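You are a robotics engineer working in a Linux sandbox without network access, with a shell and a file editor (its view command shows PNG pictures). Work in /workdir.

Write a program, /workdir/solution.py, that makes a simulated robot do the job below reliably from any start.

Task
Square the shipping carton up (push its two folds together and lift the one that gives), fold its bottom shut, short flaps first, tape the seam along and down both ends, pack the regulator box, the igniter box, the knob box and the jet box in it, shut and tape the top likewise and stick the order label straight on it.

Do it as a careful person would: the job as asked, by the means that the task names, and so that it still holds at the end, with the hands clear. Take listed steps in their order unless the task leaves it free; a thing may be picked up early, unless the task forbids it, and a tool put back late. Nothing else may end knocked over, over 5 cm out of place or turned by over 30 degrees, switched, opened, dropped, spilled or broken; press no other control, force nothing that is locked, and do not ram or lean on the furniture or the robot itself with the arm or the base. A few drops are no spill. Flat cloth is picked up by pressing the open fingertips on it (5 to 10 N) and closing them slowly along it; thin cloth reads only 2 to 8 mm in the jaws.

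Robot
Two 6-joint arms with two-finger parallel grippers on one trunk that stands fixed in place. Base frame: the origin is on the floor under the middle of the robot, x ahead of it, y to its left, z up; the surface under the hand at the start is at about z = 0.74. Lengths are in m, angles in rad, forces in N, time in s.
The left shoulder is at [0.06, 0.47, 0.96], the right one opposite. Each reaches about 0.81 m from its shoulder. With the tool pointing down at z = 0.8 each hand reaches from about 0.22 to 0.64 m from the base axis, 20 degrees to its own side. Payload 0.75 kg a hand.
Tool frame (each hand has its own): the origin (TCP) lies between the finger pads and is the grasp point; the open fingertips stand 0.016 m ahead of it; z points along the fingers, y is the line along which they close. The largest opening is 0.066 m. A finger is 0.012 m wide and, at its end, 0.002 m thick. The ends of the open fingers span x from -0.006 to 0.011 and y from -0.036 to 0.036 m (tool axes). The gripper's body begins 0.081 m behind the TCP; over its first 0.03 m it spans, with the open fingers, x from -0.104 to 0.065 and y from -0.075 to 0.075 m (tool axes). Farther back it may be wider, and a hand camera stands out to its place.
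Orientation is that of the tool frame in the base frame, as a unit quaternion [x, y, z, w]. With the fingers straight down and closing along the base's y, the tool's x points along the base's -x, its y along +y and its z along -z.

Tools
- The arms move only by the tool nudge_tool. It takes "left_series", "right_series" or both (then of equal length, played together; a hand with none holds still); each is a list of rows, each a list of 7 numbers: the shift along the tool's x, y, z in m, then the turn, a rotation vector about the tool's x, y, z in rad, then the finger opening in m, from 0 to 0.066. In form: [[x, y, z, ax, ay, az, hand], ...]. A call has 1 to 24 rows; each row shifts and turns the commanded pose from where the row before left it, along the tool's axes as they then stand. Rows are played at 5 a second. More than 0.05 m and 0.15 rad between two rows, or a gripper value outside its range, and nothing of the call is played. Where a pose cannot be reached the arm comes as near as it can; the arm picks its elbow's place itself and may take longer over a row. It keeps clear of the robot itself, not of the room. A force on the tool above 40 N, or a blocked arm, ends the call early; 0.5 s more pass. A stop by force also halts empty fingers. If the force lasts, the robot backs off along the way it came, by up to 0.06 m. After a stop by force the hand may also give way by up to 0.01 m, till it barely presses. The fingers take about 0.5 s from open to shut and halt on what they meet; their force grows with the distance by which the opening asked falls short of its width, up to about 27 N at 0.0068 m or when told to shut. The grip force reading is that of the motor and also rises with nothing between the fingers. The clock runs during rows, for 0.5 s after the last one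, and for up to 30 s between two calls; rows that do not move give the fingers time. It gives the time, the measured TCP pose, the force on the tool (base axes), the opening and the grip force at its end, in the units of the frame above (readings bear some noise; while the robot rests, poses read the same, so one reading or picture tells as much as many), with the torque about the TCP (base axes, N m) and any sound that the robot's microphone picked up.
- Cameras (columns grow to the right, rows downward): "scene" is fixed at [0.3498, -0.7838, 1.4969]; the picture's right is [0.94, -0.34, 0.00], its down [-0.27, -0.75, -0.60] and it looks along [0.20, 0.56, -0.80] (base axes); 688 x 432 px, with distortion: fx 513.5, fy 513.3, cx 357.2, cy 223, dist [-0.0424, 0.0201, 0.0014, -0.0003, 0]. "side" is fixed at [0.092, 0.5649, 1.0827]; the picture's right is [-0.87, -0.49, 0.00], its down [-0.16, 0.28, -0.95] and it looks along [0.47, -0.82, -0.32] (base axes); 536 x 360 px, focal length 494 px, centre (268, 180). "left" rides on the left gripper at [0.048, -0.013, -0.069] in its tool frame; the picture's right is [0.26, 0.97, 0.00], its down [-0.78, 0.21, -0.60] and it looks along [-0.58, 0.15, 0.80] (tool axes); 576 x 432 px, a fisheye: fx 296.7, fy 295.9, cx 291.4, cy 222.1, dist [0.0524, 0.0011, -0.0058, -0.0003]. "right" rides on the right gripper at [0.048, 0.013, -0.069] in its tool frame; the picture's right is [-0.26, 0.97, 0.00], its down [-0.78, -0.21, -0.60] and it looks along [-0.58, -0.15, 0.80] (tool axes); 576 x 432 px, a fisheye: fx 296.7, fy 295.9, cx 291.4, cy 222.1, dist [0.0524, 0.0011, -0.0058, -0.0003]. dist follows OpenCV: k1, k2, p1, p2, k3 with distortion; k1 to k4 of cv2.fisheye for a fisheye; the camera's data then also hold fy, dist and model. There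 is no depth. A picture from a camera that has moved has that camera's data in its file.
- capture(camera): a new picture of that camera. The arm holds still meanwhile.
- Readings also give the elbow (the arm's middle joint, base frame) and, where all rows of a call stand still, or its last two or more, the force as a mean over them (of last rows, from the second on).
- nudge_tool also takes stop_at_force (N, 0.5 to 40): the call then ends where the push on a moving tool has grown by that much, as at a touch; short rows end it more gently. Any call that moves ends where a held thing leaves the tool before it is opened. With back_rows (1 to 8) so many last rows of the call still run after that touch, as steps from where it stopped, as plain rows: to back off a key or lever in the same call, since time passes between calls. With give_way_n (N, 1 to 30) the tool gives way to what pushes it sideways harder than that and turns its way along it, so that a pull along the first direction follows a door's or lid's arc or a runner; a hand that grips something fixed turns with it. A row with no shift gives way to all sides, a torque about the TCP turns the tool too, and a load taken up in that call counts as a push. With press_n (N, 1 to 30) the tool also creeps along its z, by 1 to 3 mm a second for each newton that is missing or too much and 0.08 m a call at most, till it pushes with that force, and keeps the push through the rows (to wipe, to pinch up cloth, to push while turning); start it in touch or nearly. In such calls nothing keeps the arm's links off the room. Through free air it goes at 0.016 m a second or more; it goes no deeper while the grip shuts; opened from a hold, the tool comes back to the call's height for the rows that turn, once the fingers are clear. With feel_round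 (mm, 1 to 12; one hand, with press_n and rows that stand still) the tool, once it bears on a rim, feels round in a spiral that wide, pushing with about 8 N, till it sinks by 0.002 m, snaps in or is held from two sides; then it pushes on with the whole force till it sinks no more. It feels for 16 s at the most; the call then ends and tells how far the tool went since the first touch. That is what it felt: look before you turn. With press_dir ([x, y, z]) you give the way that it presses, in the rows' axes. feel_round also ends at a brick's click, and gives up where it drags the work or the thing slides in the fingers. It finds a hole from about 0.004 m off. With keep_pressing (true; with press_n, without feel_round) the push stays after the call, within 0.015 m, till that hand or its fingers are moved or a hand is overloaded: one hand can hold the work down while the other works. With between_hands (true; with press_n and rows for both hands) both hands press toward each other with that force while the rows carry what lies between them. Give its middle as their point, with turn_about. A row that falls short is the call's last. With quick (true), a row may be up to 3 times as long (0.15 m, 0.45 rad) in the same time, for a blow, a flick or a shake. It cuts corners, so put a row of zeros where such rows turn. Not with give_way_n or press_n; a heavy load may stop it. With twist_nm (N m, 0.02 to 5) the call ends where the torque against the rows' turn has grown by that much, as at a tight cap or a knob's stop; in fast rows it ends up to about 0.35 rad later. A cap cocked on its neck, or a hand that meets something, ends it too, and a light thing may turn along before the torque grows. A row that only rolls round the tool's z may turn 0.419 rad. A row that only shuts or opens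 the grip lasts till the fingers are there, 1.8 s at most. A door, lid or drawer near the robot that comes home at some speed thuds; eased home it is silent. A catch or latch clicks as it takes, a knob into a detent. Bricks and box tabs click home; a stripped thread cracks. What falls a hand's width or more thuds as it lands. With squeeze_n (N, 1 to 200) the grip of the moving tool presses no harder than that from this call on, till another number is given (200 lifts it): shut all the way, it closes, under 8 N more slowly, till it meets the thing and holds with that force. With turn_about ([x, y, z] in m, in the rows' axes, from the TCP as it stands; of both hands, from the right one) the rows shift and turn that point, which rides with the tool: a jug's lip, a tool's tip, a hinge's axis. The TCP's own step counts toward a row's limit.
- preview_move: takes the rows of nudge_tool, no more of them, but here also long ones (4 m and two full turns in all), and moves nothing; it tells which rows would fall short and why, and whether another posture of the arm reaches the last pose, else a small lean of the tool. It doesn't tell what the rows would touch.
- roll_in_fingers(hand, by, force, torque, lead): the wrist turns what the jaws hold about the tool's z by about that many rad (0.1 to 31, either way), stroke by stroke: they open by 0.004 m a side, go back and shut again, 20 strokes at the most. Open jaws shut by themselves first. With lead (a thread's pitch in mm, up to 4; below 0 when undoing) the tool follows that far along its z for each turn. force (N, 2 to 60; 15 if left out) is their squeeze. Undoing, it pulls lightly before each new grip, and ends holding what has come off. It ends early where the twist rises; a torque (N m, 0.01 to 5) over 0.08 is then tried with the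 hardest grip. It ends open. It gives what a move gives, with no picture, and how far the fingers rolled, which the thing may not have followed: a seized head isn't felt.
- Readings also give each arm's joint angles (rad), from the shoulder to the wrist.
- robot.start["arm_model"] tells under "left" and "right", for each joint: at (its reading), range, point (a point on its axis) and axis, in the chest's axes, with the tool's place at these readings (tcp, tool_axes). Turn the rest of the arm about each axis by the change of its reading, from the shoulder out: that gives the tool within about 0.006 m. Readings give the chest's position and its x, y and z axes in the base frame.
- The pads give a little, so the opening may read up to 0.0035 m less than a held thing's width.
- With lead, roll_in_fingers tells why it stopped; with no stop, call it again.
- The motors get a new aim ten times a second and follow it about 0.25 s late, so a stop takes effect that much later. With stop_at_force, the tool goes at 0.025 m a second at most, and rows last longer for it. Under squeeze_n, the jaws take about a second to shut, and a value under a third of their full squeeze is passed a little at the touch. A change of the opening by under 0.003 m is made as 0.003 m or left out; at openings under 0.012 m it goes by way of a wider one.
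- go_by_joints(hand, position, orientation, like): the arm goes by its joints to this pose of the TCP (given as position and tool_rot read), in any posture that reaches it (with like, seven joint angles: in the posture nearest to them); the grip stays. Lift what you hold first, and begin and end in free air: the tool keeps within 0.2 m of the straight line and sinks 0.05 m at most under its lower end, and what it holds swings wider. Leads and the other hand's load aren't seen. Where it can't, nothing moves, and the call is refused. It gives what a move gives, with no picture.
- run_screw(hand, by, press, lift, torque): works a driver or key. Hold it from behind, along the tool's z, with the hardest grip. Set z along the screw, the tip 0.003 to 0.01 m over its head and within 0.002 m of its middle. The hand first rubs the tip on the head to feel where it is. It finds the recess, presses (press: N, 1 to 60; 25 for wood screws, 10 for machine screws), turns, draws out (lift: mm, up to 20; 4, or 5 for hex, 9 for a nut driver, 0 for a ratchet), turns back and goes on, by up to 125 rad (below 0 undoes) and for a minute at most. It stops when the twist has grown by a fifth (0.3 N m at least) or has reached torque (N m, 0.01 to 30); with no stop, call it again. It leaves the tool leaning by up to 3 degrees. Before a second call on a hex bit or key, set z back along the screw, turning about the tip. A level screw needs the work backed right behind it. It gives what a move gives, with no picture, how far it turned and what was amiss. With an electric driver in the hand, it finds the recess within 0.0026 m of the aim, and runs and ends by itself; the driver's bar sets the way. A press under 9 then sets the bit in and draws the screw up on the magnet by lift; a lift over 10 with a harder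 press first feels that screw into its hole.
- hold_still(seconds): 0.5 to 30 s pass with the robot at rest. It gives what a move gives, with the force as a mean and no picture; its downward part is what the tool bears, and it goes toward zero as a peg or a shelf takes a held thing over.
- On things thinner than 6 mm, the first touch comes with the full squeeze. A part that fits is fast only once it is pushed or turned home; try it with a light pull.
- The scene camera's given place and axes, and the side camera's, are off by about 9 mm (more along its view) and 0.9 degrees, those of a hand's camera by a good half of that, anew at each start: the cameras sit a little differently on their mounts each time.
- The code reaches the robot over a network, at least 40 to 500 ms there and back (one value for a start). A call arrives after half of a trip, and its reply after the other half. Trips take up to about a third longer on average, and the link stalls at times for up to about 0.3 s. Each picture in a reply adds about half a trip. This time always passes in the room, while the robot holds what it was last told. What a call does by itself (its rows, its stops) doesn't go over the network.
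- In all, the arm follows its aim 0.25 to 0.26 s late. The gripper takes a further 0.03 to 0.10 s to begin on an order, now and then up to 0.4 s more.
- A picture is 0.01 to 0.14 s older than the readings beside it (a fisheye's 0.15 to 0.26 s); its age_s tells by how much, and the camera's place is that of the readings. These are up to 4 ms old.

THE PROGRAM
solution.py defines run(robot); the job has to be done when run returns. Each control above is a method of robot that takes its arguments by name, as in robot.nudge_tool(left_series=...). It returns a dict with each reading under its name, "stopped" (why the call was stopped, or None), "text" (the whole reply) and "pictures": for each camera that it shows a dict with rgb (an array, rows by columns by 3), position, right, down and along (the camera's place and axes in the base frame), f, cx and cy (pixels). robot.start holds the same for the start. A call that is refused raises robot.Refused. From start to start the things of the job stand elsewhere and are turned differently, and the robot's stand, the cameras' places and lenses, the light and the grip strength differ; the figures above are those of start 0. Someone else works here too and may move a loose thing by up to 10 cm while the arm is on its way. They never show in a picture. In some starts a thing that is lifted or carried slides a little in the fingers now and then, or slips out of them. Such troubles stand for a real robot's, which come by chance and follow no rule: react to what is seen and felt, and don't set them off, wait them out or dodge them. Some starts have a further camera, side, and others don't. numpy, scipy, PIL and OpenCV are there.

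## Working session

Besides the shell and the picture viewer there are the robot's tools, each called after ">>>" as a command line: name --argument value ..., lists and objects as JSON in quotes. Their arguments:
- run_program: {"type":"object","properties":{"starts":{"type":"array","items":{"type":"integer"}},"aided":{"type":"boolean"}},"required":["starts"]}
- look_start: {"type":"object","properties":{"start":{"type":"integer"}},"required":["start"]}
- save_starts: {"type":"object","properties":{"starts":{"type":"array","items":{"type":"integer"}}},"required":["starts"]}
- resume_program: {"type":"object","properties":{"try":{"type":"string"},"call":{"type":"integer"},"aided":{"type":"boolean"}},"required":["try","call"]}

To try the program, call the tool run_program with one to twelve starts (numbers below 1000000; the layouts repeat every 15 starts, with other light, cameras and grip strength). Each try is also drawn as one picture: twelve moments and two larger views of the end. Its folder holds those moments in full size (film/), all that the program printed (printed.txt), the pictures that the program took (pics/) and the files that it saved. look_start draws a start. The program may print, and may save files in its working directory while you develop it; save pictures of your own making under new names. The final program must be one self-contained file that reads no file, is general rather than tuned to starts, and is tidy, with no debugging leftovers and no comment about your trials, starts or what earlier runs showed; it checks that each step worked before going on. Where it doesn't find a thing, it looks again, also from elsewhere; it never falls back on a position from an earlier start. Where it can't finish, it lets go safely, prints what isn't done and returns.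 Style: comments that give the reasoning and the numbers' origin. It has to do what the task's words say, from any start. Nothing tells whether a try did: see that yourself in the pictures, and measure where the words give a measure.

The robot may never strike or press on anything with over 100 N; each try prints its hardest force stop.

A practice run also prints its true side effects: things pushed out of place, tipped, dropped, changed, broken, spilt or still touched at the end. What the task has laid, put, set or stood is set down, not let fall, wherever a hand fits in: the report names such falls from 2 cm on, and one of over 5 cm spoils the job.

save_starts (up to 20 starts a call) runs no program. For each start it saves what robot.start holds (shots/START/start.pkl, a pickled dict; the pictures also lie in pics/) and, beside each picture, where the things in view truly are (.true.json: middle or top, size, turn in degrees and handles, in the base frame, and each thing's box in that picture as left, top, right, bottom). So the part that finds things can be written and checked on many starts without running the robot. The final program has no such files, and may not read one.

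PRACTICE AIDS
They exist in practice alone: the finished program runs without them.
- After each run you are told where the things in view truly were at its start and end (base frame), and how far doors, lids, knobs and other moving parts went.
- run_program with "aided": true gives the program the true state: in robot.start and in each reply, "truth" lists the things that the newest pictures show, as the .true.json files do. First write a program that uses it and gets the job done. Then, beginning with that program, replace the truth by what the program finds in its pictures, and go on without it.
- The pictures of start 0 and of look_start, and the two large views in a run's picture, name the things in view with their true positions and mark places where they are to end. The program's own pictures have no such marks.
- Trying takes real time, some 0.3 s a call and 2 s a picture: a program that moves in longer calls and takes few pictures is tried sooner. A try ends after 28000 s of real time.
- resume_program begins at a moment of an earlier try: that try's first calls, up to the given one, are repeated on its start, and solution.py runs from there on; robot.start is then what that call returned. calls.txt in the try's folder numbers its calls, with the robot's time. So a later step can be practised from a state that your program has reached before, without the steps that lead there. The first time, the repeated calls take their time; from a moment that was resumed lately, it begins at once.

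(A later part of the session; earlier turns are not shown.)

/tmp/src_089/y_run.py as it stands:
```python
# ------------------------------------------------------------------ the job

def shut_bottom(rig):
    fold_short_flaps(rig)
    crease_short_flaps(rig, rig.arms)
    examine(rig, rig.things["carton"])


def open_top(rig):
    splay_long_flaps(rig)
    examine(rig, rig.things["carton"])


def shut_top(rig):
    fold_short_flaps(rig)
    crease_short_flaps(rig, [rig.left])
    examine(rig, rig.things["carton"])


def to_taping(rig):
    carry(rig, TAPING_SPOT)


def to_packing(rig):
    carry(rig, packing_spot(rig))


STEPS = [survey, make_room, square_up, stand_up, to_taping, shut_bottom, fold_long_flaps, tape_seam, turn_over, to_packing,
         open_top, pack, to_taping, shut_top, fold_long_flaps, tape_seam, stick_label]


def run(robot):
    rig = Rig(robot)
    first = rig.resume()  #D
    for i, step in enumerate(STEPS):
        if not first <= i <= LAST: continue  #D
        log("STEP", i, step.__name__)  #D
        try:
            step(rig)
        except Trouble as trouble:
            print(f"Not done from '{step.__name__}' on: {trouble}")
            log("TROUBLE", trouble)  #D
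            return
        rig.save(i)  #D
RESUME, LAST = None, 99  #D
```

View /workdir/runs/103_start15/film.png

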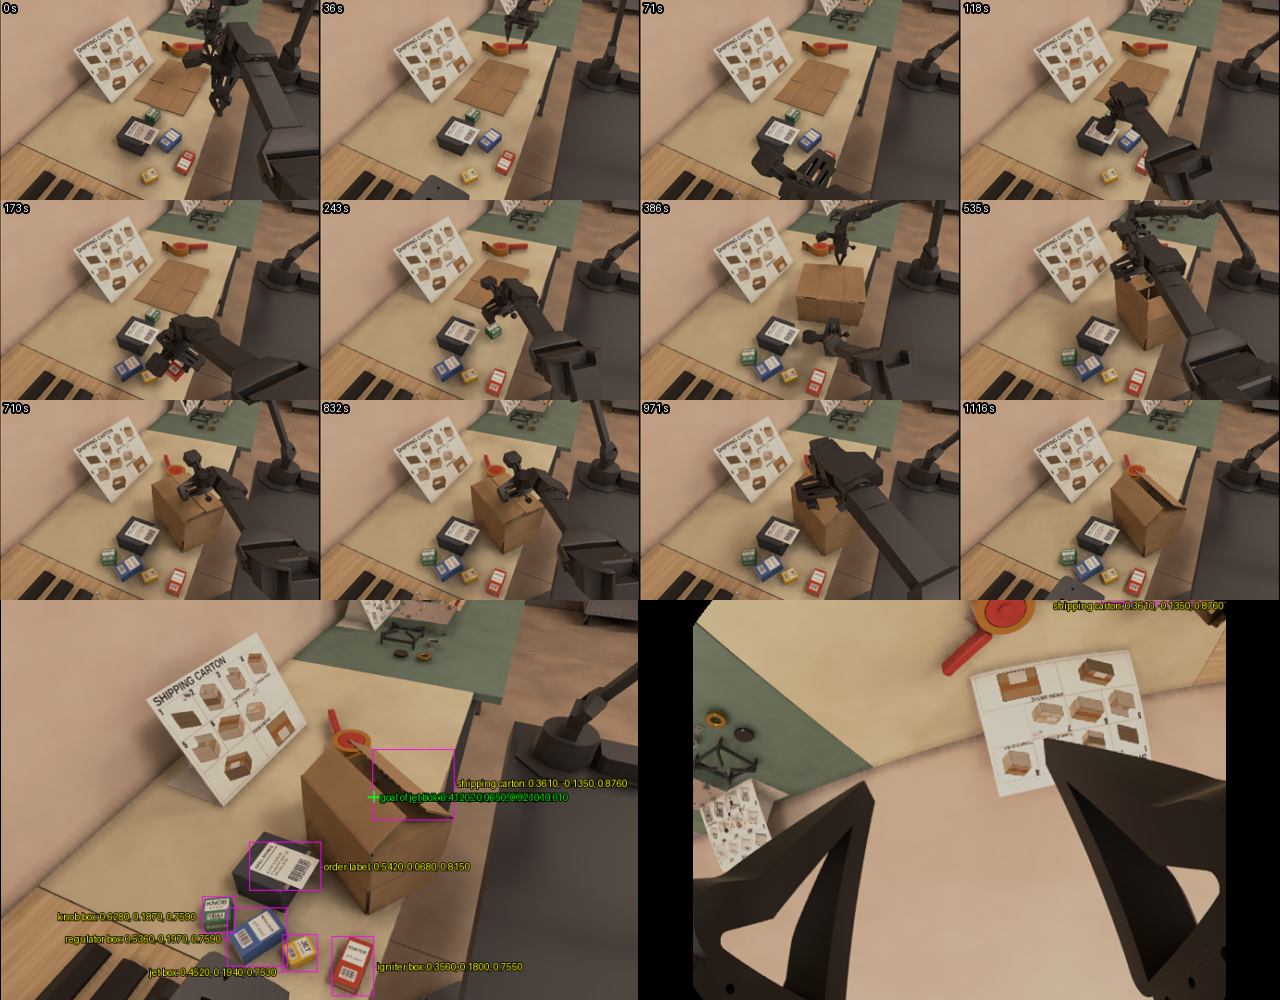

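```bash
cd /workdir; ls; wc -l src/*; cat src/h_tape.py
```

```text
__pycache__
dev
pics
runs
shots
solution.py
src
start0
   169 src/a_head.py
   309 src/b_vision.py
   125 src/c_models.py
   393 src/d_motion.py
   165 src/e_survey.py
   268 src/f_erect.py
   159 src/g_flaps.py
   198 src/h_tape.py
   274 src/i_boxes.py
    69 src/j_label.py
    57 src/y_run.py
  2186 total
# ------------------------------------------------------------------- taping

SWING_SPOT = np.array([0.43, -0.52, 0])   # where the hand turns the gun round, clear of the carton
AIMING = (-0.11, 0.045, -14)              # where the roller is shown to the left camera

# The right hand on the gun's handle, close to the head, in the gun's axes. Its slant keeps
# it off the roll, and keeps the wrist from coming straight in the middle of the seam.
GUN_GRIP = np.array([-0.04, -0.016, -0.004]), frame([sin(36), 0, -cos(36)], -Y)


def gun_axes(carton, lean):
    """The gun hanging head down over the seam and leaning forward."""
    a, b = -Z * cos(lean) - carton.t * sin(lean), Z * sin(lean) - carton.t * cos(lean)
    return np.column_stack([a, b, np.cross(a, b)])


def roller_pose(carton, grip, along, up, lean, aside=0.0, heel=0.0):
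    """The hand's pose that brings the gun's roller to a place on the seam."""
    G = turn(carton.t, heel) @ gun_axes(carton, lean)
    return carton.at(along, aside, up) + G @ (grip[0] - ROLLER), G @ grip[1]


def gun_way(place):
    """From the gun at rest to the gun hanging ready. It is stood on its head (193 mm from the grip) before
    it is lifted: held level, it would twist in the fingers."""
    def raised(point, pitch, course, up):
        return level(point, TABLE + 0.193 * sin(pitch) + 0.025 * cos(pitch) + up), turn(Z, course) @ turn(Y, pitch) @ GUN_GRIP[1]

    start, last = level(place) + turn(Z, place[2]) @ GUN_GRIP[0], COURSE + 90
    return ([raised(start + (SWING_SPOT - start) * s, 50 * s, place[2] + (30 - place[2]) * s, 0.008 * (s > 0))
             for s in np.linspace(0, 1, 11)],
            [raised(SWING_SPOT, np.interp(course, (110, last), (50, 90)), course, np.interp(course, (30, 50), (0.008, 0.06)))
             for course in np.linspace(30, last, 16)])


def fetch_gun(rig):
    arm, gun = rig.right, rig.things["tape gun"]
    sight(rig, arm, gun)
    lift, swing = gun_way(gun.pose)
    rig.approach(arm, [(0, [offset(lift[0], Z * 0.12)] + lift + swing + [roller_pose(rig.things["carton"], GUN_GRIP, *AIMING)], None)], 0.05)
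    confirm(rig, arm, gun)
    lift, swing = gun_way(gun.pose)
    rig.go({arm: offset(lift[0], Z * 0.05)}, exact=True)
    rig.go({arm: lift[0]}, 0.01, exact=True)
    rig.grasp(arm, gun, 0.015, 0.036)
    if rig.gun_home is None:   # It is set already if the gun has slipped away from its place.
        rig.gun_home = gun.pose.copy()
    rig.follow({arm: through(lift, 0.012, 0.06)}, [arm])
    rig.follow({arm: through(swing, 0.02, 0.1)})


def stow_gun(rig):
    arm = rig.right
    lift, swing = gun_way(rig.gun_home)
    rig.shift({arm: Z * 0.12 - rig.things["carton"].v * 0.05})
    rig.go({arm: (level(swing[-1][0], arm.aim[0][2]), swing[-1][1])}, 0.03)
    rig.follow({arm: through([arm.aim] + swing[::-1], 0.02, 0.1)})
    rig.follow({arm: through(lift[::-1], 0.012, 0.06)}, [arm])
    rig.release(arm, 0.05)
    rig.things["tape gun"].pose, rig.gun_home = rig.gun_home, None
    rig.go({arm: offset(arm.aim, Z * 0.08, 0.05)})


def gun_miss(shot, carton, along, up, lean):
    """From a picture taken along the seam: how far the roller lies beside the seam and above
    the place that it was sent to, and by what angle (rad) the gun hangs over to that side."""
    steps = np.arange(-60, 61)[:, None, None] * 0.001

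    def tape_round(spot):
        middle = carton.at(along, 0, up) + gun_axes(carton, lean) @ (spot - ROLLER)
        return sample(shot.colour("tape"), shot.pixels(middle + steps * carton.v + steps.swapaxes(0, 1) * Z))

    # The tape round the roller is 48 mm wide, with other colours beside it and below.
    band = np.pad(np.ones((49, 19), np.float32), ((6, 6), (6, 0)))
    match = cv2.matchTemplate(tape_round(ROLLER - Y * 0.008), band, cv2.TM_CCOEFF_NORMED)
    i, j = np.unravel_index(match.argmax(), match.shape)
    roll = tape_round(np.array([0.062, -0.036, 0]))[:, 50:70].mean(1) > 0.5   # its face, 80 mm above the roller
    if match.max() < 0.5 or not 30 < roll.sum() < 65:
        raise Trouble("the gun is not over the seam")
    # The seam is the one dark line on the top.
    top = carton.at(along + 0.045) + steps[35:86] * carton.v + steps[40:81].swapaxes(0, 1) * carton.t
    bright = sample(shot.tone, shot.pixels(top))[..., 2].mean(1)
    dip = (bright[:-10] + bright[10:]) / 2 - bright[5:-5]
    seam = (dip.argmax() - 20) * (dip.max() > 0.08)
    log("   roller", i - 30, j - 42, "seam", seam, "tilt", np.degrees((i + 30 - np.flatnonzero(roll).mean()) / 80).round(1), match.max().round(2), roll.sum(), dip.max().round(2))  #D
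    return (i - 30 - seam) * 0.001, (j - 42) * 0.001, (i + 30 - np.flatnonzero(roll).mean()) / 80


def aim_gun(rig):
    """The gun turns and slides in the fingers, and its tape takes only within 15 mm of the seam and about 5 degrees
    of straight. So the camera of the hand that holds the flaps measures it. Returns the true grip."""
    carton, (left, right), grip = rig.things["carton"], rig.arms, GUN_GRIP
    rig.shift({left: -Z * 0.012}, touching=[left])
    rig.go({right: (level(right.aim[0], roller_pose(carton, grip, *AIMING)[0][2]), right.aim[1])})
    for _ in range(4):
        rig.go({right: roller_pose(carton, grip, *AIMING)}, exact=True)
        aside, up, tilt = gun_miss(rig.look(left), carton, *AIMING)
        M = rot(-Y * tilt)
        grip = ROLLER + M @ (grip[0] - ROLLER + X * up + Z * aside), M @ grip[1]
        rig.held = grip; rig.state()  #D
        if np.hypot(aside, up) < 0.006 and abs(tilt) < 0.04:
            break
    return grip


def run_tape(rig, grip):
    """One stroke: up the far end wall, along the seam and down the near end wall, where the blade cuts.
    The left hand holds the flaps until the tape does, and then keeps the carton from sliding.
    Tape that takes is heard to rip off the roll. Returns whether it was laid in one piece."""
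    carton, (left, right) = rig.things["carton"], rig.arms

    def roll(*keys, step=0.006):
        rig.heard = ""
        rig.follow({right: through([right.aim] + [roller_pose(carton, grip, *key) for key in keys], step, 0.05)}, [right])
        rig.state(keys[-1])  #D
        return rig.heard

    def steady(across, up):
        away = carton.t * cos(63) + carton.v * sin(63)
        return tipped(carton.at(0, across, up), frame(-Z - away, left_of(away), Z))

    roll((-0.15, 0.03, -22), step=0.012)
    rig.go({right: roller_pose(carton, grip, -0.15, -0.038, -26)}, 0.012, exact=True)
    # The roller meets an end wall 0.1355 from the middle. Pressed there, it sags by 0.8 of what it is aimed beyond.
    for along in (-0.104, -0.094, -0.084):
        sag = 0.8 * (along + 0.127)
        if "rip" in roll((along, sag - 0.048, -26)):
            break
    far = roll((along + 0.003, sag - 0.006, -26))
    # Pressed on the top, the hand gives way by 5 mm and 2.5 degrees toward the far side.
    give = -0.004, 2.5
    # The roller passes the corners in the air: pressed over them, it would twist the gun in the fingers.
    top = roll((-0.142, 0, -24), (-0.136, 0.022, -18), (-0.107, 0.022, -10), (-0.107, -0.003, -8, *give))
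    top += roll((-0.05, -0.003, 2, *give))
    if "rip" not in far or "snap" in top:
        raise Trouble("the tape has not taken")
    rig.shift({left: Z * 0.065})
    left.grip = 0
    rig.go({left: steady(0.062, 0.02)}, exact=True)
    rig.go({left: steady(0.062, -0.026)}, 0.006, [left])
    top += roll((0.02, -0.003, 8, *give))
    top += roll((0.112, -0.003, 18, *give))
    top += roll((0.12, 0.022, 22), (0.146, 0.016, 42), (0.15, -0.008, 58))
    rig.go({left: steady(0.012, -0.028)}, 0.01, [left])   # In line with the push, so that the carton does not turn.
    # Pressed on the wall, the gun turns in the jaws and forces them open: by 3 mm, and its blade would cut too soon.
    near, gap = "", right.gap
    for along in np.arange(0.112, 0.08, -0.006):
        near += roll((along, -0.006, 58), step=0.004)
        if right.gap > gap + 0.0016 or along < 0.101 and "rip" in near:
            break
    near += roll((along, -0.016, 58))
    tail = roll((along, -0.033, 58))
    roll((0.14, -0.042, 48), (0.155, -0.046, 20), (0.165, -0.046, 8))
    roll((0.24, -0.046, 8))
    log("stroke", *[h.replace("heard:", "") + " |" for h in (far, top, near, tail)], round(along, 3), round(right.gap - gap, 4))  #D
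    return "rip" in near + tail and "snap" not in top + near


def seal(rig):
    """Fold the long flaps and tape them. Whatever happens meanwhile, the gun goes back to its place."""
    carton, rig.strip_whole = rig.things["carton"], False
    fold_long_flaps(rig)
    before = carton.centre
    locate([rig.view(rig.right, carton.at(-0.24, -0.1, 0.24), carton.centre)], carton)
    if np.linalg.norm(carton.centre - before) > 0.025:
        raise Trouble("the carton has slid from under the hand")
    fetch_gun(rig)
    rig.save("gun")  #D
    try:
        rig.strip_whole = run_tape(rig, aim_gun(rig))
    finally:
        rig.shift({rig.left: Z * 0.1 + carton.v * 0.05})
        rig.rest(rig.left)
        if rig.right.held:
            stow_gun(rig)


def tape_along(shots, line, across):
    """The share of a line's points that are taped. Glare changes the tape's colour, so it is told by being unlike
    the card on both sides: bare card differs by under 0.02, tape in one shot or another by over 0.08."""
    unlike = []
    for shot in shots:
        pixels = shot.pixels(line + np.array([-0.054, -0.048, -0.042, -0.011, 0.006, 0.011, 0.042, 0.048, 0.054])[:, None, None] * across)
        one, middle, other = sample(shot.tone, pixels)[..., :2].reshape(3, 3, -1, 2).mean(1)
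        unlike.append(np.linalg.norm([one - middle, other - middle], axis=-1).min(0) * (sample(shot.tone, pixels)[..., 2].min(0) > -1.8))
    return (np.max(unlike, axis=0) > 0.045).mean()


def sealed(rig):
    """Whether one strip of tape is seen along the whole seam and 30 mm or more down both end walls."""
    carton = rig.things["carton"]
    carton, shots = examine(rig, carton.altered(slice(4, 8), 90), carton.altered(slice(4, 8), (50, 90, 50, 90)))
    shares = [tape_along(shots, np.linspace(carton.at(-0.116), carton.at(0.116)), carton.v)]
    for arm in rig.arms:
        shot = rig.view(arm, carton.at(0.27 * arm.sign, -0.02, 0.11), carton.at(0.1 * arm.sign))
        shares.append(tape_along([shot], np.linspace(*(carton.at(0.1235 * arm.sign, 0, up) for up in (-0.01, -0.03))), carton.v))
    log("taped", np.round(shares, 2), rig.strip_whole)  #D
    return rig.strip_whole and min(shares) > 0.7
```

```bash
cd /workdir; cat src/e_survey.py src/y_run.py
```

```text
# ------------------------------------------------------- finding the things

# Places of the camera, what it looks at and the hand's roll. They cover the table and
# differ much in the wrist's three angles, whose offsets could not be told apart otherwise.
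VIEWS = {"right": [((0.36, -0.30, 1.18), (0.46, -0.24), -70), ((0.44, -0.50, 1.15), (0.53, -0.55), 0),
                   ((0.50, -0.60, 1.06), (0.47, -0.40), -110), ((0.28, -0.55, 1.04), (0.50, -0.42), 40),
                   ((0.48, -0.34, 1.10), (0.45, -0.26), 110), ((0.36, -0.10, 1.08), (0.45, -0.25), 160),
                   ((0.38, -0.12, 1.08), (0.45, 0.04), 0)],
         "left": [((0.36, 0.20, 1.16), (0.47, 0.13), 40), ((0.50, 0.34, 1.06), (0.46, 0.12), 100),
                  ((0.28, 0.32, 1.04), (0.47, 0.13), -30), ((0.48, 0.20, 1.10), (0.45, 0.10), -110),
                  ((0.34, 0.04, 1.08), (0.45, 0.12), -160), ((0.35, 0.04, 1.10), (0.45, -0.16), 20),
                  ((0.48, 0.12, 1.05), (0.45, -0.10), 70)]}
BOX_ZONE = (0.24, 0.72, -0.2, 0.45)


def wanted():
    """The things of the job, each with the zone to search."""
    label = Thing("label", "paper", label_shape, [0, 0, 0], LABEL_Z, bulk=FEEDER)
    gun = Thing("tape gun", "red", lambda: GUN_RED, [0, 0, 15], TABLE + GUN_HALF, swing=90, bulk=GUN_BULK, heart=HUB)
    return [(flat_carton(), (0.25, 0.8, -0.6, 0.1)), *[(Box(name), BOX_ZONE) for name in BOXES],
            (label, (0.42, 0.78, -0.08, 0.42)), (gun, (0.3, 0.8, -0.85, -0.3))]


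def convincing(fit):
    """Labels on the boxes and shadows spoil up to a third of a true outline."""
    return fit[0] > 0.6 and fit[1] > 25


def survey(rig):
    """Look over the table with both hands, find the things and calibrate the arms on them."""
    shots, missing = [], wanted()
    rig.rest(rig.left)
    for shift in (np.zeros(3), np.array([0.04, 0.06, 0.04]), np.array([0, -0.08, 0.04])):
        for arm in (rig.right, rig.left):
            for eye, target, roll in VIEWS[arm.side]:
                shot, known = rig.view(arm, eye + shift, level(target + shift[:2], TABLE), roll), list(rig.things.values())
                if known and align(shot, known):
                    shots.append(shot)
                    calibrate(shots, known, 0.01)
                for entry in list(missing):
                    if convincing(find([shot], *entry)):
                        rig.things[entry[0].name] = entry[0]
                        missing.remove(entry)
                if rig.things and not known:
                    shots.append(shot)
            rig.rest(arm)
        if not rig.things:
            continue
        for thing in rig.things.values():   # A first sighting may have shown only part of it.
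            locate(shots, thing)
        for slack in (0.01, 0.003, 0.001):
            calibrate(shots, list(rig.things.values()), slack)
        for shot in shots:
            shot.slack[:] = 0
        tally = calibrate(shots, list(rig.things.values()), 0)
        log("survey", [np.degrees(a.offset).round(1) for a in rig.arms], (tally[..., 0].sum(1) / np.maximum(tally[..., 1].sum(1), 1)).round(1), tally.sum(0).tolist())  #D
        # What fits badly in most shots was mistaken, or has been moved meanwhile.
        for thing, (fits, shown) in zip(list(rig.things.values()), tally.sum(0)):
            if fits < 0.5 * shown:
                missing += [entry for entry in wanted() if entry[0].name == rig.things.pop(thing.name, thing).name]
        for entry in list(missing):
            if convincing(find(shots[-14:], *entry)):
                rig.things[entry[0].name] = entry[0]
                missing.remove(entry)
        if not missing:
            rig.front, rig.edge = table_edges(shots)
            log('edges', rig.front, rig.edge)  #D
            # Racks on the neighbouring bench stand 0.124 high, from 0.07 beyond the edge.
            racks = cuboid((0.3, rig.edge + 0.07, TABLE), (0.7, rig.edge + 0.3, TABLE + 0.124))
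            rig.fixed = np.array([ROOM[0], find_board(shots), *racks])
            return
    raise Trouble("not found: " + ", ".join(entry[0].name for entry in missing))


def poll(shots, colour, points):
    """For each point: in what share of the shots that show it, it has a colour."""
    pixels = [shot.pixels(points) for shot in shots]
    return (sum(sample(shot.colour(colour), p) for shot, p in zip(shots, pixels))
            / (sum(sample(shot.lit, p) for shot, p in zip(shots, pixels)) + 0.1))


def table_edges(shots):
    """Where the table's colour ends toward the robot and toward the neighbouring bench."""
    def end(points):
        return points[0, np.cumsum(np.percentile(poll(shots, "table", points), 80, axis=0) - 0.4).argmax()]
    return (end(grid(np.arange(0.34, 0.18, -0.004), np.arange(-0.5, 0.22, 0.01), TABLE).swapaxes(0, 1))[0],
            end(grid(np.arange(0.32, 0.7, 0.01), np.arange(0.2, 0.55, 0.004), TABLE))[1])


def find_board(shots):
    """The instruction board's foot is the line on the table with paper behind it and none before it."""
    places = np.array(list(product(np.arange(0.62, 0.86, 0.008), np.arange(-0.4, -0.1, 0.02), range(-24, 25, 3))))
    ahead = np.array([heading(course) for course in places[:, 2]])[:, None] * 0.008
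    foot = np.array([np.linspace(*board(*place)[:2], 15) for place in places])
    contrast = (poll(shots, "paper", foot + ahead) - poll(shots, "paper", foot - ahead)).mean(1)
    log("board", places[contrast.argmax()], contrast.max())  #D
    return board(*places[contrast.argmax()]) if contrast.max() > 0.3 else ROOM[1]


def merit(fit):
    """By how many the outline's points that fit outnumber the others; 0 if that does not convince."""
    return fit[1] * (2 - 1 / fit[0]) if convincing(fit) else 0


def locate(shots, thing):
    """Bring a thing's pose up to date; it may have been moved by 10 cm. Returns the merit of the fit."""
    start = thing.pose.copy()
    best = refine(shots, thing, (12, 8, 4, 3)), thing.pose.copy()
    if best[0][0] < 0.8:
        thing.pose = start.copy()
        x, y = start[:2] + thing.faces().mean((0, 1))[:2] - thing.centre[:2]
        fit = find(shots, thing, (x - 0.16, x + 0.16, y - 0.16, y + 0.16))
        best = max(best, (fit, thing.pose), key=lambda b: b[0][0] * b[0][1])
    thing.pose = best[1] if convincing(best[0]) else start
    log("   locate", thing.name, np.round(best[0], 2), thing.pose, "moved", (thing.pose - start)[:3] * [1000, 1000, 1])  #D
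    return merit(best[0])


def confirm(rig, arm, thing):
    """A last look from just above a thing, before it is touched. It takes out what the arm's calibration leaves.
    From this near, glare may hide half of an outline; the other half does if the thing has not moved."""
    planned, shots = thing.pose.copy(), [rig.look(arm)]
    limit = 0.02 if locate(shots, thing) else 0.006 * (np.array(refine(shots, thing)) > (0.4, 18)).all()
    if np.linalg.norm(thing.pose[:2] - planned[:2]) >= limit:
        raise Trouble(f"the {thing.name} is not where it was")
    thing.pose[2] = planned[2] + wrap(thing.pose[2] - planned[2], getattr(thing, "symmetry", 360))


def sight(rig, arm, thing):
    """Look at a thing from above, and from other sides if it is not seen from there."""
    middle, shots = thing.faces().mean((0, 1)), []
    for back, aside, height, roll in ((0.07, 0, 0.3, 0), (0.05, 0.1, 0.36, 90), (0.1, -0.12, 0.34, -90), (0, 0, 0.4, 170)):
        toward = unit(level(SHOULDER[arm.side] - middle))
        shots.append(rig.view(arm, middle + toward * back + left_of(toward) * aside + Z * height, middle, roll))
        if locate(shots[-1:], thing) or len(shots) > 1 and locate(shots, thing):
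            return shots[-1]
    raise Trouble(f"the {thing.name} is not to be seen")


def refit_long_flaps(shots, carton):
    """A long flap may have been bent farther than a fit can follow, so other angles are tried for each."""
    for index in (4, 6):
        options = [carton] + [carton.altered(index, angle) for angle in range(-60, 61, 15)]
        merits = [merit(refine(shots, option, (6, 3))) * (1.1 if option is carton else 1) for option in options]
        carton = options[np.argmax(merits)]
    return carton


def examine(rig, *guesses):
    """Look at the opened carton from both sides, and again from elsewhere if need be.
    Of some guesses at its state, the one that fits best is taken as the carton. Returns it and the shots."""
    middle = guesses[0].faces().mean((0, 1))
    for back, aside, height in ((0.1, 0.24, 0.27), (0.16, 0.2, 0.33), (0.02, 0.28, 0.3)):
        shots = [rig.view(arm, middle + [-back, aside * arm.sign, height], middle) for arm in rig.arms]
        scores = [locate(shots, guess) for guess in guesses]
        log("   scores", np.round(scores))  #D
        if max(scores):
            carton = guesses[np.argmax(scores)]
            rig.things["carton"] = refit_long_flaps(shots, carton) if isinstance(carton, Carton) else carton
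            log("   flaps", rig.things["carton"].pose[3:].round())  #D
            rig.state("truth")  #D
            return rig.things["carton"], shots
    raise Trouble("the carton is not to be made out")


# ------------------------------------------------------------------ the job

def given(*functions, **arguments):
    return [partial(function, **arguments) for function in functions]


# Each step with the check that looks whether it has worked. A check also brings the things' poses up to date.
JOB = [("find the things", survey, lambda rig: rig.edge is not None),
       ("make room", make_room, has_room),
       ("square the carton", square_up, squared),
       ("stand it bottom up", stand_up, stands),
       ("place it for taping", *given(carry, stands_at, spot=taping_spot)),
       ("fold the short bottom flaps", shut_short_flaps, short_flaps_in),
       ("shut and tape the bottom", seal, sealed),
       ("turn the carton over", turn_over, is_upright),
       ("place it for packing", *given(carry, stands_at, spot=packing_spot)),
       ("open its top wide", splay_long_flaps, long_flaps_out),
       *[(f"pack the {name}", *given(pack, packed, name=name)) for name in PACKING],
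       ("place it for taping again", *given(carry, stands_at, spot=taping_spot)),
       ("fold the short top flaps", shut_short_flaps, short_flaps_in),
       ("shut and tape the top", seal, sealed),
       ("stick the label on", stick_label, labelled)]
ATTEMPTS = 5


def accomplish(rig, name, step, check):
    """Do a step until its check holds. Things may be moved or slip meanwhile, so a mishap only leads to a new look."""
    for _ in range(ATTEMPTS):
        try:
            step(rig)
        except Trouble as trouble:
            print(f"Mishap in '{name}': {trouble}")
            log("MISHAP", trouble)  #D
            rig.back_off()
        if check(rig):
            return
        log("AGAIN", name); print("again:", name)  #D
    raise Trouble(f"it did not work in {ATTEMPTS} attempts")


def run(robot):
    rig = Rig(robot)
    first = rig.resume()  #D
    for i, entry in enumerate(JOB):
        if not first <= i <= LAST: continue  #D
        log("STEP", i, entry[0])  #D
        try:
            accomplish(rig, *entry)
        except (Trouble, robot.Refused) as trouble:
            print(f"Gave up: {trouble}. Not done:", "; ".join(name for name, _, _ in JOB[i:]))
            log("TROUBLE", trouble)  #D
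            with suppress(Trouble, robot.Refused):
                rig.back_off()
            return
        rig.save(i)  #D
    rig.rest(*rig.arms)
RESUME, LAST = None, 99  #D
```

```bash
cd /workdir; cat src/d_motion.py
```

```text
# ------------------------------------------------------------------ motion

OPEN = 0.066
REACH = 0.595   # shoulder to wrist; the arm is straight at 0.606 and weak near it
REST = np.array([-0.1, -0.5, 1.7, 0, 1.3, 0])   # hand drawn in, high, on its own side

# The hand as balls (x, y, z, radius in the tool frame), after the robot's description:
# the fingers' rail, the depth camera on -x, the fisheye on +x, the motor and the wrist.
BODY = np.array([[0, y, -0.098, 0.02] for y in (-0.055, -0.028, 0, 0.028, 0.055)]
                + [[-0.082, 0, -0.112, 0.028], [-0.045, 0, -0.115, 0.02], [0.044, 0, -0.072, 0.024],
                   [0.04, 0, -0.105, 0.022], [0, 0, -0.135, 0.035], [0, 0, -0.17, 0.04]])
FINGER = np.array([[0, 0.001, 0.011, 0.005], [0, 0.002, 0, 0.006], [0, 0.005, -0.015, 0.008],
                   [0, 0.009, -0.035, 0.012], [0, 0.014, -0.06, 0.018]])


def hand_balls(pose, gap, load=()):
    finger = FINGER + [0, gap / 2, 0, 0]
    balls = np.vstack([BODY, finger, finger * [1, -1, 1, 1], *load])
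    return np.column_stack([pose[0] + balls[:, :3] @ pose[1].T, balls[:, 3]])


def clearance(balls, faces):
    """Least distance from any ball to any of the (rectangular) faces."""
    offset = balls[:, None, :3] - faces[:, 0]
    for edge in (faces[:, 1] - faces[:, 0], faces[:, 3] - faces[:, 0]):
        share = np.clip((offset * edge).sum(-1) / ((edge * edge).sum(-1) + 1e-12), 0, 1)
        offset = offset - share[..., None] * edge
    return (np.linalg.norm(offset, axis=-1) - balls[:, 3:]).min()


def spacing(balls, others):
    return (np.linalg.norm(balls[:, None, :3] - others[:, :3], axis=-1) - balls[:, 3:] - others[:, 3]).min()


def body_clearance(balls):
    """Least distance to the robot's base plate and the arms' feet. The robot halts a hand 6 mm short of them."""
    plate = np.hypot(np.maximum(balls[:, 0] - 0.18, 0), np.maximum(balls[:, 2] - 0.835, 0)) - balls[:, 3]
    return min(plate.min(), spacing(balls, np.array([[*level(p, 0.85), 0.11] for p in SHOULDER.values()])))


def friction_band(side, q):
    """Reading less command at which each joint comes to rest, after turning up and after turning down.

    Friction sets the band's width; the shoulder also sags, the more the farther the hand is out."""
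    _, wrist, tcp, _ = links(side, q)
    out = np.linalg.norm(level((wrist + tcp) / 2 - SHOULDER[side])) - 0.39
    middle = np.array([0, 0.2 + 3.2 * out, -0.1, 0, 0.15, 0])
    half = np.array([0.17, 1.0 + 1.4 * out, 0.45, 0.2, 0.25, 0.22])
    return np.radians([middle - half, middle + half])


class Arm:
    """One arm. All poses are true ones: the joints' readings plus the offsets that survey() finds."""

    def __init__(self, side):
        self.side, self.sign = side, 1 if side == "left" else -1
        self.offset, self.mount_error, self.table_tone = np.zeros(6), np.zeros(6), None
        self.grip, self.held, self.load = OPEN, None, ()   # load: the held thing as balls in the tool frame
        self.way = np.zeros(6, int)   # for each joint: 1 if it last turned downward

    def read(self, reply):
        self.q = np.delete(reply[self.side + "_joint angles"], 2)
        self.gap = reply[self.side + "_finger_gap"]
        self.force = np.array(reply[self.side + "_contact_force"])

    @property
    def pose(self):
        return forward(self.side, self.q + self.offset)

    @property
    def aim(self):
        """Where the hand was last meant to be. What it presses on keeps it from there."""
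        return forward(self.side, self.aim_q + self.offset)

    def postures(self, poses, start=None):
        """The ways to pass through all poses without a jump, each as an array of joint readings."""
        if max(np.linalg.norm(p - R[:, 2] * HAND - SHOULDER[self.side]) for p, R in poses) > REACH + 0.008 * (start is not None):
            return []
        if start is None and any(p[0] < 0.36 and body_clearance(hand_balls((p, R), OPEN)) < 0.014 for p, R in poses):
            return []
        found = []
        for q in inverse(self.side, poses[0]) if start is None else [start + self.offset]:
            chain = []
            for pose in poses:
                q = advance(self.side, q, pose)
                if q is None:
                    break
                chain.append(q - self.offset)
            else:
                margin = 0.06 * (start is None)
                if np.all((chain > RANGE[:, 0] + margin) & (chain < RANGE[:, 1] - margin)):
                    found.append(np.array(chain))
        return found

    def reaches(self, poses):
        """Whether the arm can follow the poses with its wrist well bent forward. Near straight, it whirls."""
        return any(chain[:, 4].min() > 0.25 for chain in self.postures(poses))

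    def eased(self, pose):
        """The pose, leaned about its fingertips toward the shoulder just as far as the arm's reach requires."""
        tips = offset(pose, back=-0.016)[0]
        axis = unit(np.cross(pose[1][:, 2], tips - SHOULDER[self.side]))
        for lean in np.arange(0, 45, 0.5):
            leaned = tipped(tips, turn(axis, lean) @ pose[1])
            if np.linalg.norm(offset(leaned, back=HAND)[0] - SHOULDER[self.side]) < REACH - 0.012:
                return leaned
        return pose

    def balls(self, q):
        elbow, wrist, tcp, R = links(self.side, q + self.offset)
        forearm = [[*(wrist + (elbow - wrist) * s), 0.04] for s in np.linspace(0, 1, 6)]
        return np.vstack([hand_balls((tcp, R), self.grip, self.load), forearm])

    def rows(self, chain):
        """Rows for nudge_tool that lead along joint postures, with the friction allowed for."""
        rows = []
        for q in chain:
            moved = np.abs(q - self.aim_q) > 0.0015
            self.way = np.where(moved, q < self.aim_q, self.way)
            self.aim_q = np.where(moved, q, self.aim_q)
            p, R = forward(self.side, q - friction_band(self.side, q)[self.way, range(6)])
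            shift, spin = self.sent[1].T @ (p - self.sent[0]), rotvec(self.sent[1].T @ R)
            shift *= min(1, 0.049 / (np.linalg.norm(shift) + 1e-12))
            spin *= min(1, 0.148 / (np.linalg.norm(spin) + 1e-12))
            self.sent = self.sent[0] + self.sent[1] @ shift, self.sent[1] @ rot(spin)
            rows.append([*map(float, shift), *map(float, spin), float(self.grip)])
        return rows

    def restart(self):
        """Take the reading as the command, as the robot does after a stop."""
        self.aim_q, self.sent = self.q.copy(), forward(self.side, self.q)

    def settle(self, before):
        """After a move in free air the joints that moved lie at the edge of their friction band.
        Counting from there makes the next move take out whatever miss is left."""
        band, sent = friction_band(self.side, self.q), nearest(self.side, self.sent, self.q)
        lag = np.clip(self.q - (self.q if sent is None else sent), *band)
        lag = np.where((self.q - before) * (1 - 2 * self.way) > 0.006, band[self.way, range(6)], lag)
        self.aim_q, self.sent = self.q.copy(), forward(self.side, self.q - lag)


class Stopped(Trouble):
    """The robot ended a move early."""


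class Rig:
    """Both arms, and the things that they have to keep clear of."""

    def __init__(self, robot):
        self.robot, self.things, self.packed, self.fixed, self.heard = robot, {}, {}, ROOM, ""
        self.front = self.edge = None   # where the table ends toward the robot and toward its left
        self.gun_home, self.strip_whole = None, False
        self.left, self.right = self.arms = Arm("left"), Arm("right")
        self.truth = {}  #D
        self.call("hold_still", seconds=0.5)
        for arm in self.arms:
            arm.restart()

    def call(self, name, **arguments):
        reply = getattr(self.robot, name)(**arguments)
        self.debug(reply)  #D
        self.heard += " ".join(re.findall(r"heard:.*", reply["text"]))
        if "left_joint angles" in reply:
            for arm in self.arms:
                arm.read(reply)
        return reply

    def play(self, chains, touching=()):
        """Lead arms along joint postures, together; the other arm holds still."""
        before = {arm: arm.q.copy() for arm in chains}
        first, stops, count = 0, 0, max(map(len, chains.values())) + 1
        while first < count:
            steps = range(first, min(first + 24, count))
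            series = {arm.side + "_series": arm.rows([chains[arm][min(i, len(chains[arm]) - 1)] for i in steps])
                      if arm in chains else [[0.0] * 6 + [float(arm.grip)]] * len(steps) for arm in self.arms}
            reply = self.call("nudge_tool", **series)
            stop = reply["stopped"] or "out of reach" in reply["text"] and "a pose was out of reach"
            first += len(steps)
            if stop:
                self.report(chains, reply)  #D
                log(*[l[:300] for l in reply["text"].split("\n") if "reach" in l or "stopped" in l], [a.q.round(2) for a in chains])  #D
                for arm in self.arms:
                    arm.restart()
                # The robot also stops when a flap that merely slid between the fingers comes out of them,
                # and when friction in the joints adds to an intended push and the sum reads 40 N.
                row, stops = re.search(r"row (\d+)", stop), stops + 1
                slid = "left the tool" in stop and not any(arm.held for arm in self.arms)
                pushed = "force" in stop and touching
                for arm in self.arms:
                    if "left the tool" in stop and f"{arm.side} hand" in stop:
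                        arm.held, arm.load = None, ()
                if not row or stops > 3 or not (slid or pushed):
                    raise Stopped(stop)
                first = steps[0] + int(row[1]) + (4 if pushed else 0)
        self.report(chains, reply)  #D
        for arm in chains:
            if arm not in touching:
                arm.settle(before[arm])

    def follow(self, paths, touching=()):
        """Lead hands along equally many poses, a row to each; more where a joint would have to turn fast."""
        for _ in range(4):
            paths = {arm: path if arm.held or arm.postures(path, arm.aim_q) else list(map(arm.eased, path))
                     for arm, path in paths.items()}
            chains = {arm: arm.postures(path, arm.aim_q) for arm, path in paths.items()}
            if not all(chains.values()):
                log("NO CHAIN", [(a.side, a.aim_q, p[0][0], p[-1][0]) for a, p in paths.items() if not chains[a]])  #D
                raise Trouble("a hand cannot follow its path")
            fast = np.max([np.abs(np.diff([arm.aim_q, *chains[arm][0]], axis=0)).max(1) for arm in paths], axis=0) > 0.25
            if not fast.any():
                break
            paths = {arm: [p for a, b, more in zip([arm.aim] + path, path, fast) for p in between(a, b, count=1 + more)]
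                     for arm, path in paths.items()}
        self.play({arm: chain[0] for arm, chain in chains.items()}, touching)

    def go(self, goals, step=0.02, touching=(), exact=False):
        """Move hands straight to poses. With 'exact', a miss of over 2 mm is taken out afterwards."""
        count = max(len(between(arm.aim, goal, step)) for arm, goal in goals.items())
        self.follow({arm: between(arm.aim, goal, count=count) for arm, goal in goals.items()}, touching)
        if exact and any(np.linalg.norm(arm.pose[0] - goal[0]) > 0.002 for arm, goal in goals.items()):
            self.go(goals, step, touching)

    def shift(self, moves, **how):
        self.go({arm: (arm.aim[0] + move, arm.aim[1]) for arm, move in moves.items()}, **how)

    def jaws(self, gaps):
        for arm, gap in gaps.items():
            arm.grip = gap
        reply = self.call("nudge_tool", **{arm.side + "_series": [[0.0] * 6 + [float(arm.grip)]] * 3 for arm in self.arms})
        log("jaws", [(a.side[0], round(a.gap * 1000, 1)) for a in gaps], reply["stopped"] or "")  #D
        if reply["stopped"]:
            for arm in self.arms:
                arm.restart()

    def grasp(self, arm, thing, thinnest, thickest, load=()):
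        """Shut the jaws and check by their opening that the thing is between them."""
        self.jaws({arm: 0})
        if not thinnest <= arm.gap <= thickest:
            raise Trouble(f"the {thing.name} was not gripped")
        arm.held, arm.load = thing, load

    def release(self, arm, gap):
        arm.held, arm.load = None, ()
        self.jaws({arm: min(gap, OPEN)})

    def back_off(self):
        """After a mishap: lower what is still held until it rests on something, let go, and draw both hands away."""
        for arm in self.arms:
            with suppress(Trouble):
                while arm.held and TABLE < arm.aim[0][2] > arm.pose[0][2] - 0.012:
                    self.shift({arm: -Z * 0.012}, step=0.004, touching=[arm])
            self.release(arm, arm.gap + 0.02)
        for arm in self.arms:
            with suppress(Trouble):
                self.go({arm: offset(arm.pose, Z * 0.01)}, 0.01)   # A hand that still presses would drag along what it touches.
                self.go({arm: offset(arm.aim, Z * 0.01, 0.05)}, 0.01)
                out = level(arm.aim[0] - SHOULDER[arm.side])
                self.shift({arm: Z * max(1.03 - arm.aim[0][2], 0) - unit(out) * max(np.linalg.norm(out) - 0.52, 0)})
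        self.rest(*self.arms)

    def faces(self, *skip):
        skip += self.left.held, self.right.held
        return np.concatenate([self.fixed] + [t.solid() for t in self.things.values() if t not in skip])

    def other(self, arm):
        return self.arms[arm is self.left]

    def room(self, arm):
        """A function that gives how far this arm, in a posture, is from the things and the other arm."""
        faces, others = self.faces(), self.other(arm).balls(self.other(arm).q)

        def free(q):
            balls = arm.balls(q)
            return min(clearance(balls, faces), spacing(balls, others), body_clearance(balls))
        return free

    def travel(self, arm, goal):
        """Go to a posture through free air, joint by joint, arching over or round what is in the way."""
        if spacing(arm.balls(goal), self.other(arm).balls(self.other(arm).q)) < 0.015:
            self.rest(self.other(arm))
        start, free = arm.aim_q, self.room(arm)
        s, straightest = np.linspace(0, 1, 25), min(0.4, start[2], goal[2]) - 0.001
        need = np.minimum(0.03, np.minimum(free(start) + 0.2 * s, free(goal) + 0.2 * (1 - s)) - 0.004)
        best = -np.inf, None
        for arch in sorted(product((0, -0.3), np.arange(0, -0.9, -0.1), (0, 0.3, -0.3)), key=np.linalg.norm):
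            def path(s, arch=arch):
                return start + np.outer(s, goal - start) + np.outer(np.sin(np.pi * s), [*arch, 0, 0, 0])
            margin = min(min(free(q) - n, q[2] - straightest, 3 - q[2]) for q, n in zip(path(s), need))
            best = max(best, (margin, path), key=lambda b: b[0])
            if margin >= 0:
                break
        log("travel", arm.side, goal.round(1), np.round(arch, 1), round(best[0], 3))  #D
        if best[0] < -0.025:
            raise Trouble(f"no free way for the {arm.side} arm")
        fine = best[1](np.linspace(0, 1, 121))
        poses = [forward(arm.side, q) for q in fine]
        cost = np.cumsum([0] + [max(np.linalg.norm(b[0] - a[0]) / 0.035, np.linalg.norm(rotvec(a[1].T @ b[1])) / 0.13,
                                    np.abs(k - q).max() / 0.15) for a, b, q, k in zip(poses, poses[1:], fine, fine[1:])])
        marks = np.linspace(0, cost[-1], int(cost[-1]) + 3)[1:]
        self.play({arm: best[1](np.interp(marks, cost + np.arange(121) * 1e-9, np.linspace(0, 1, 121)))})
        if np.abs(arm.q - goal).max() > 0.3:
            raise Trouble(f"the {arm.side} arm ended in another posture")

    def choose(self, arm, options):
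        """Of options (cost, poses, tag), take the cheapest that the arm can follow.
        Returns its tag and the posture to begin in. A wrist bent backward counts extra."""
        best = np.inf, None, None
        for cost, poses, tag in sorted(options, key=lambda option: option[0]):
            if cost >= best[0]:
                break
            for chain in arm.postures(through(poses, 0.03, 0.15)):
                total = cost + 0.02 * np.abs(chain[0] - arm.q).sum() + 0.5 * (chain[0][4] < 0) + (np.abs(chain[:, 4]).min() < 0.2)
                best = min(best, (total, tag, chain[0]), key=lambda b: b[0])
        if best[2] is None:
            raise Trouble(f"the {arm.side} hand cannot reach")
        return best[1:]

    def approach(self, arm, options, gap):
        """Choose among options, go to the first pose with the jaws at 'gap', and return the tag."""
        tag, q = self.choose(arm, options)
        arm.grip = gap
        self.travel(arm, q)
        return tag

    def rest(self, *arms):
        for arm in arms:
            if np.abs(arm.q - REST).max() > 0.1:
                self.travel(arm, REST)

    def look(self, arm):
        """A picture from where the hand is, once the soft joints have come to rest."""
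        self.call("hold_still", seconds=0.5)
        picture = self.call("capture", camera=arm.side)["pictures"][arm.side]
        self.keep(arm, picture)  #D
        return Shot(arm, picture)

    def view(self, arm, eye, target, roll=0):
        """A picture of a target from about 'eye', with the hand rolled about so far from its easy posture."""
        arm.grip = OPEN
        free, options = self.room(arm), []
        # The fingers fill the picture's lower half, so the target is put 13 degrees above the middle.
        own = frame([-0.39, 0.1 * arm.sign, 0.914], Y)
        for back, extra in product((0, 0.04, 0.08, 0.12), (0, 25, -25, 50, -50)):
            place = eye + unit(SHOULDER[arm.side] + Z * 0.2 - eye) * back
            gaze = unit(target - place)
            R = turn(gaze, roll + extra) @ frame(gaze, left_of(place - SHOULDER[arm.side])) @ own.T
            pose = place - R @ [0.048, -0.013 * arm.sign, -0.069], R
            options += [(back + abs(extra) / 500, q[0]) for q in arm.postures([pose]) if q[0][4] > 0.2]
        for _, q in sorted(options, key=lambda option: option[0]):
            if free(q) > 0.025:
                self.travel(arm, q)
                return self.look(arm)
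        raise Trouble(f"the {arm.side} camera finds no place to look from")

    def debug(self, r):  #D
        self.clock = r.get("clock", getattr(self, "clock", 0))  #D
        self.now = {t["name"].replace("shipping carton ", "").replace("shipping ", ""): t for t in r.get("truth", [])} or getattr(self, "now", {})  #D
        self.truth.update(self.now)  #D
        for l in r["text"].split("\n"):  #D
            if l.startswith("heard"): log("   ", l[:100])  #D
    def report(self, chains, r):  #D
        for a in chains:  #D
            log(round(self.clock), a.side[0], a.pose[0], "miss", ((a.pose[0] - a.aim[0]) * 1000).round(), np.degrees(rotvec(a.pose[1] @ a.aim[1].T)).round(), "F", a.force.round(), "g", round(a.gap * 1000, 1), (r["stopped"] or "")[:90], "SHORT" * ("out of reach" in r["text"]))  #D
    def state(self, tag=""):  #D
        t = self.now; c = t.get("carton")  #D
        s = " ".join(f"{''.join(w[0] for w in k.split())}={v['now']:.0f}" for k, v in sorted(t.items()) if "now" in v and abs(v["now"]) > 1.5 and k != "back wall")  #D
        if c: log("   >>", tag, c["centre"], c["yaw"], c["tilt"], s, *[(t[k]["centre"], t[k]["yaw"], t[k]["tilt"]) for k in t if k == tag])  #D
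    def save(self, name):  #D
        things = {k: (t.pose, t.z, getattr(t, "upright", None)) for k, t in self.things.items()}  #D
        rest = {k: v for k, v in self.__dict__.items() if k not in ("robot", "things", "left", "right", "arms", "packed")}; rest["done"] = list(self.packed)  #D
        pickle.dump((things, rest, [dict(a.__dict__, held=a.held and a.held.name) for a in self.arms]), open(f"state_{name}.pkl", "wb")); log("SAVED", name, "clock", self.clock)  #D
    def resume(self):  #D
        if not RESUME: return 0  #D
        found = [pickle.load(open(f, "rb")) for run in RESUME[0].split() for f in glob.glob(f"/workdir/runs/{run}*/state_{RESUME[1]}.pkl")]  #D
        things, rest, arms = min(found, key=lambda d: abs(d[1]["clock"] - self.clock) + 10 * np.abs(d[2][0]["q"] - self.left.q).sum() + 10 * np.abs(d[2][1]["q"] - self.right.q).sum())  #D
        if abs(rest["clock"] - self.clock) > 4: raise SystemExit(f"wrong call: clock {self.clock} for {rest['clock']}")  #D
        self.__dict__.update(rest)  #D
        for a, d in zip(self.arms, arms): a.__dict__.update(d); a.load = a.load or ()  #D
        self.things = rebuild(things); self.packed = {n: Box(n) for n in BOXES if n not in self.things}  #D
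        for a in self.arms: a.held = self.things.get(a.held) if isinstance(a.held, str) else None  #D
        return RESUME[2] if len(RESUME) > 2 else RESUME[1] + 1  #D
    def keep(self, arm, picture):  #D
        self.count = getattr(self, "count", 0) + 1  #D
        log("shot", self.count, arm.side, arm.q.round(2))  #D
        pickle.dump(dict(side=arm.side, q=arm.q.copy(), pic=picture, truth=self.now, offset=arm.offset, mount=arm.mount_error, tone=arm.table_tone, things={k: (t.pose, t.z, getattr(t, 'upright', None)) for k, t in self.things.items()}), open(f"shot_{self.count:03d}.pkl", "wb"))  #D
def rebuild(things):  #D
    out, fresh = {}, {e[0].name: e[0] for e in wanted()}  #D
    for k, (pose, z, upright) in things.items():  #D
        t = fresh[k] if len(pose) == 3 else Thing("carton", "card", lying, pose, detail=20) if len(pose) == 4 else Carton(upright, pose, 0)  #D
        t.pose, t.z, out[k] = np.array(pose), z, t  #D
    return out  #D
```

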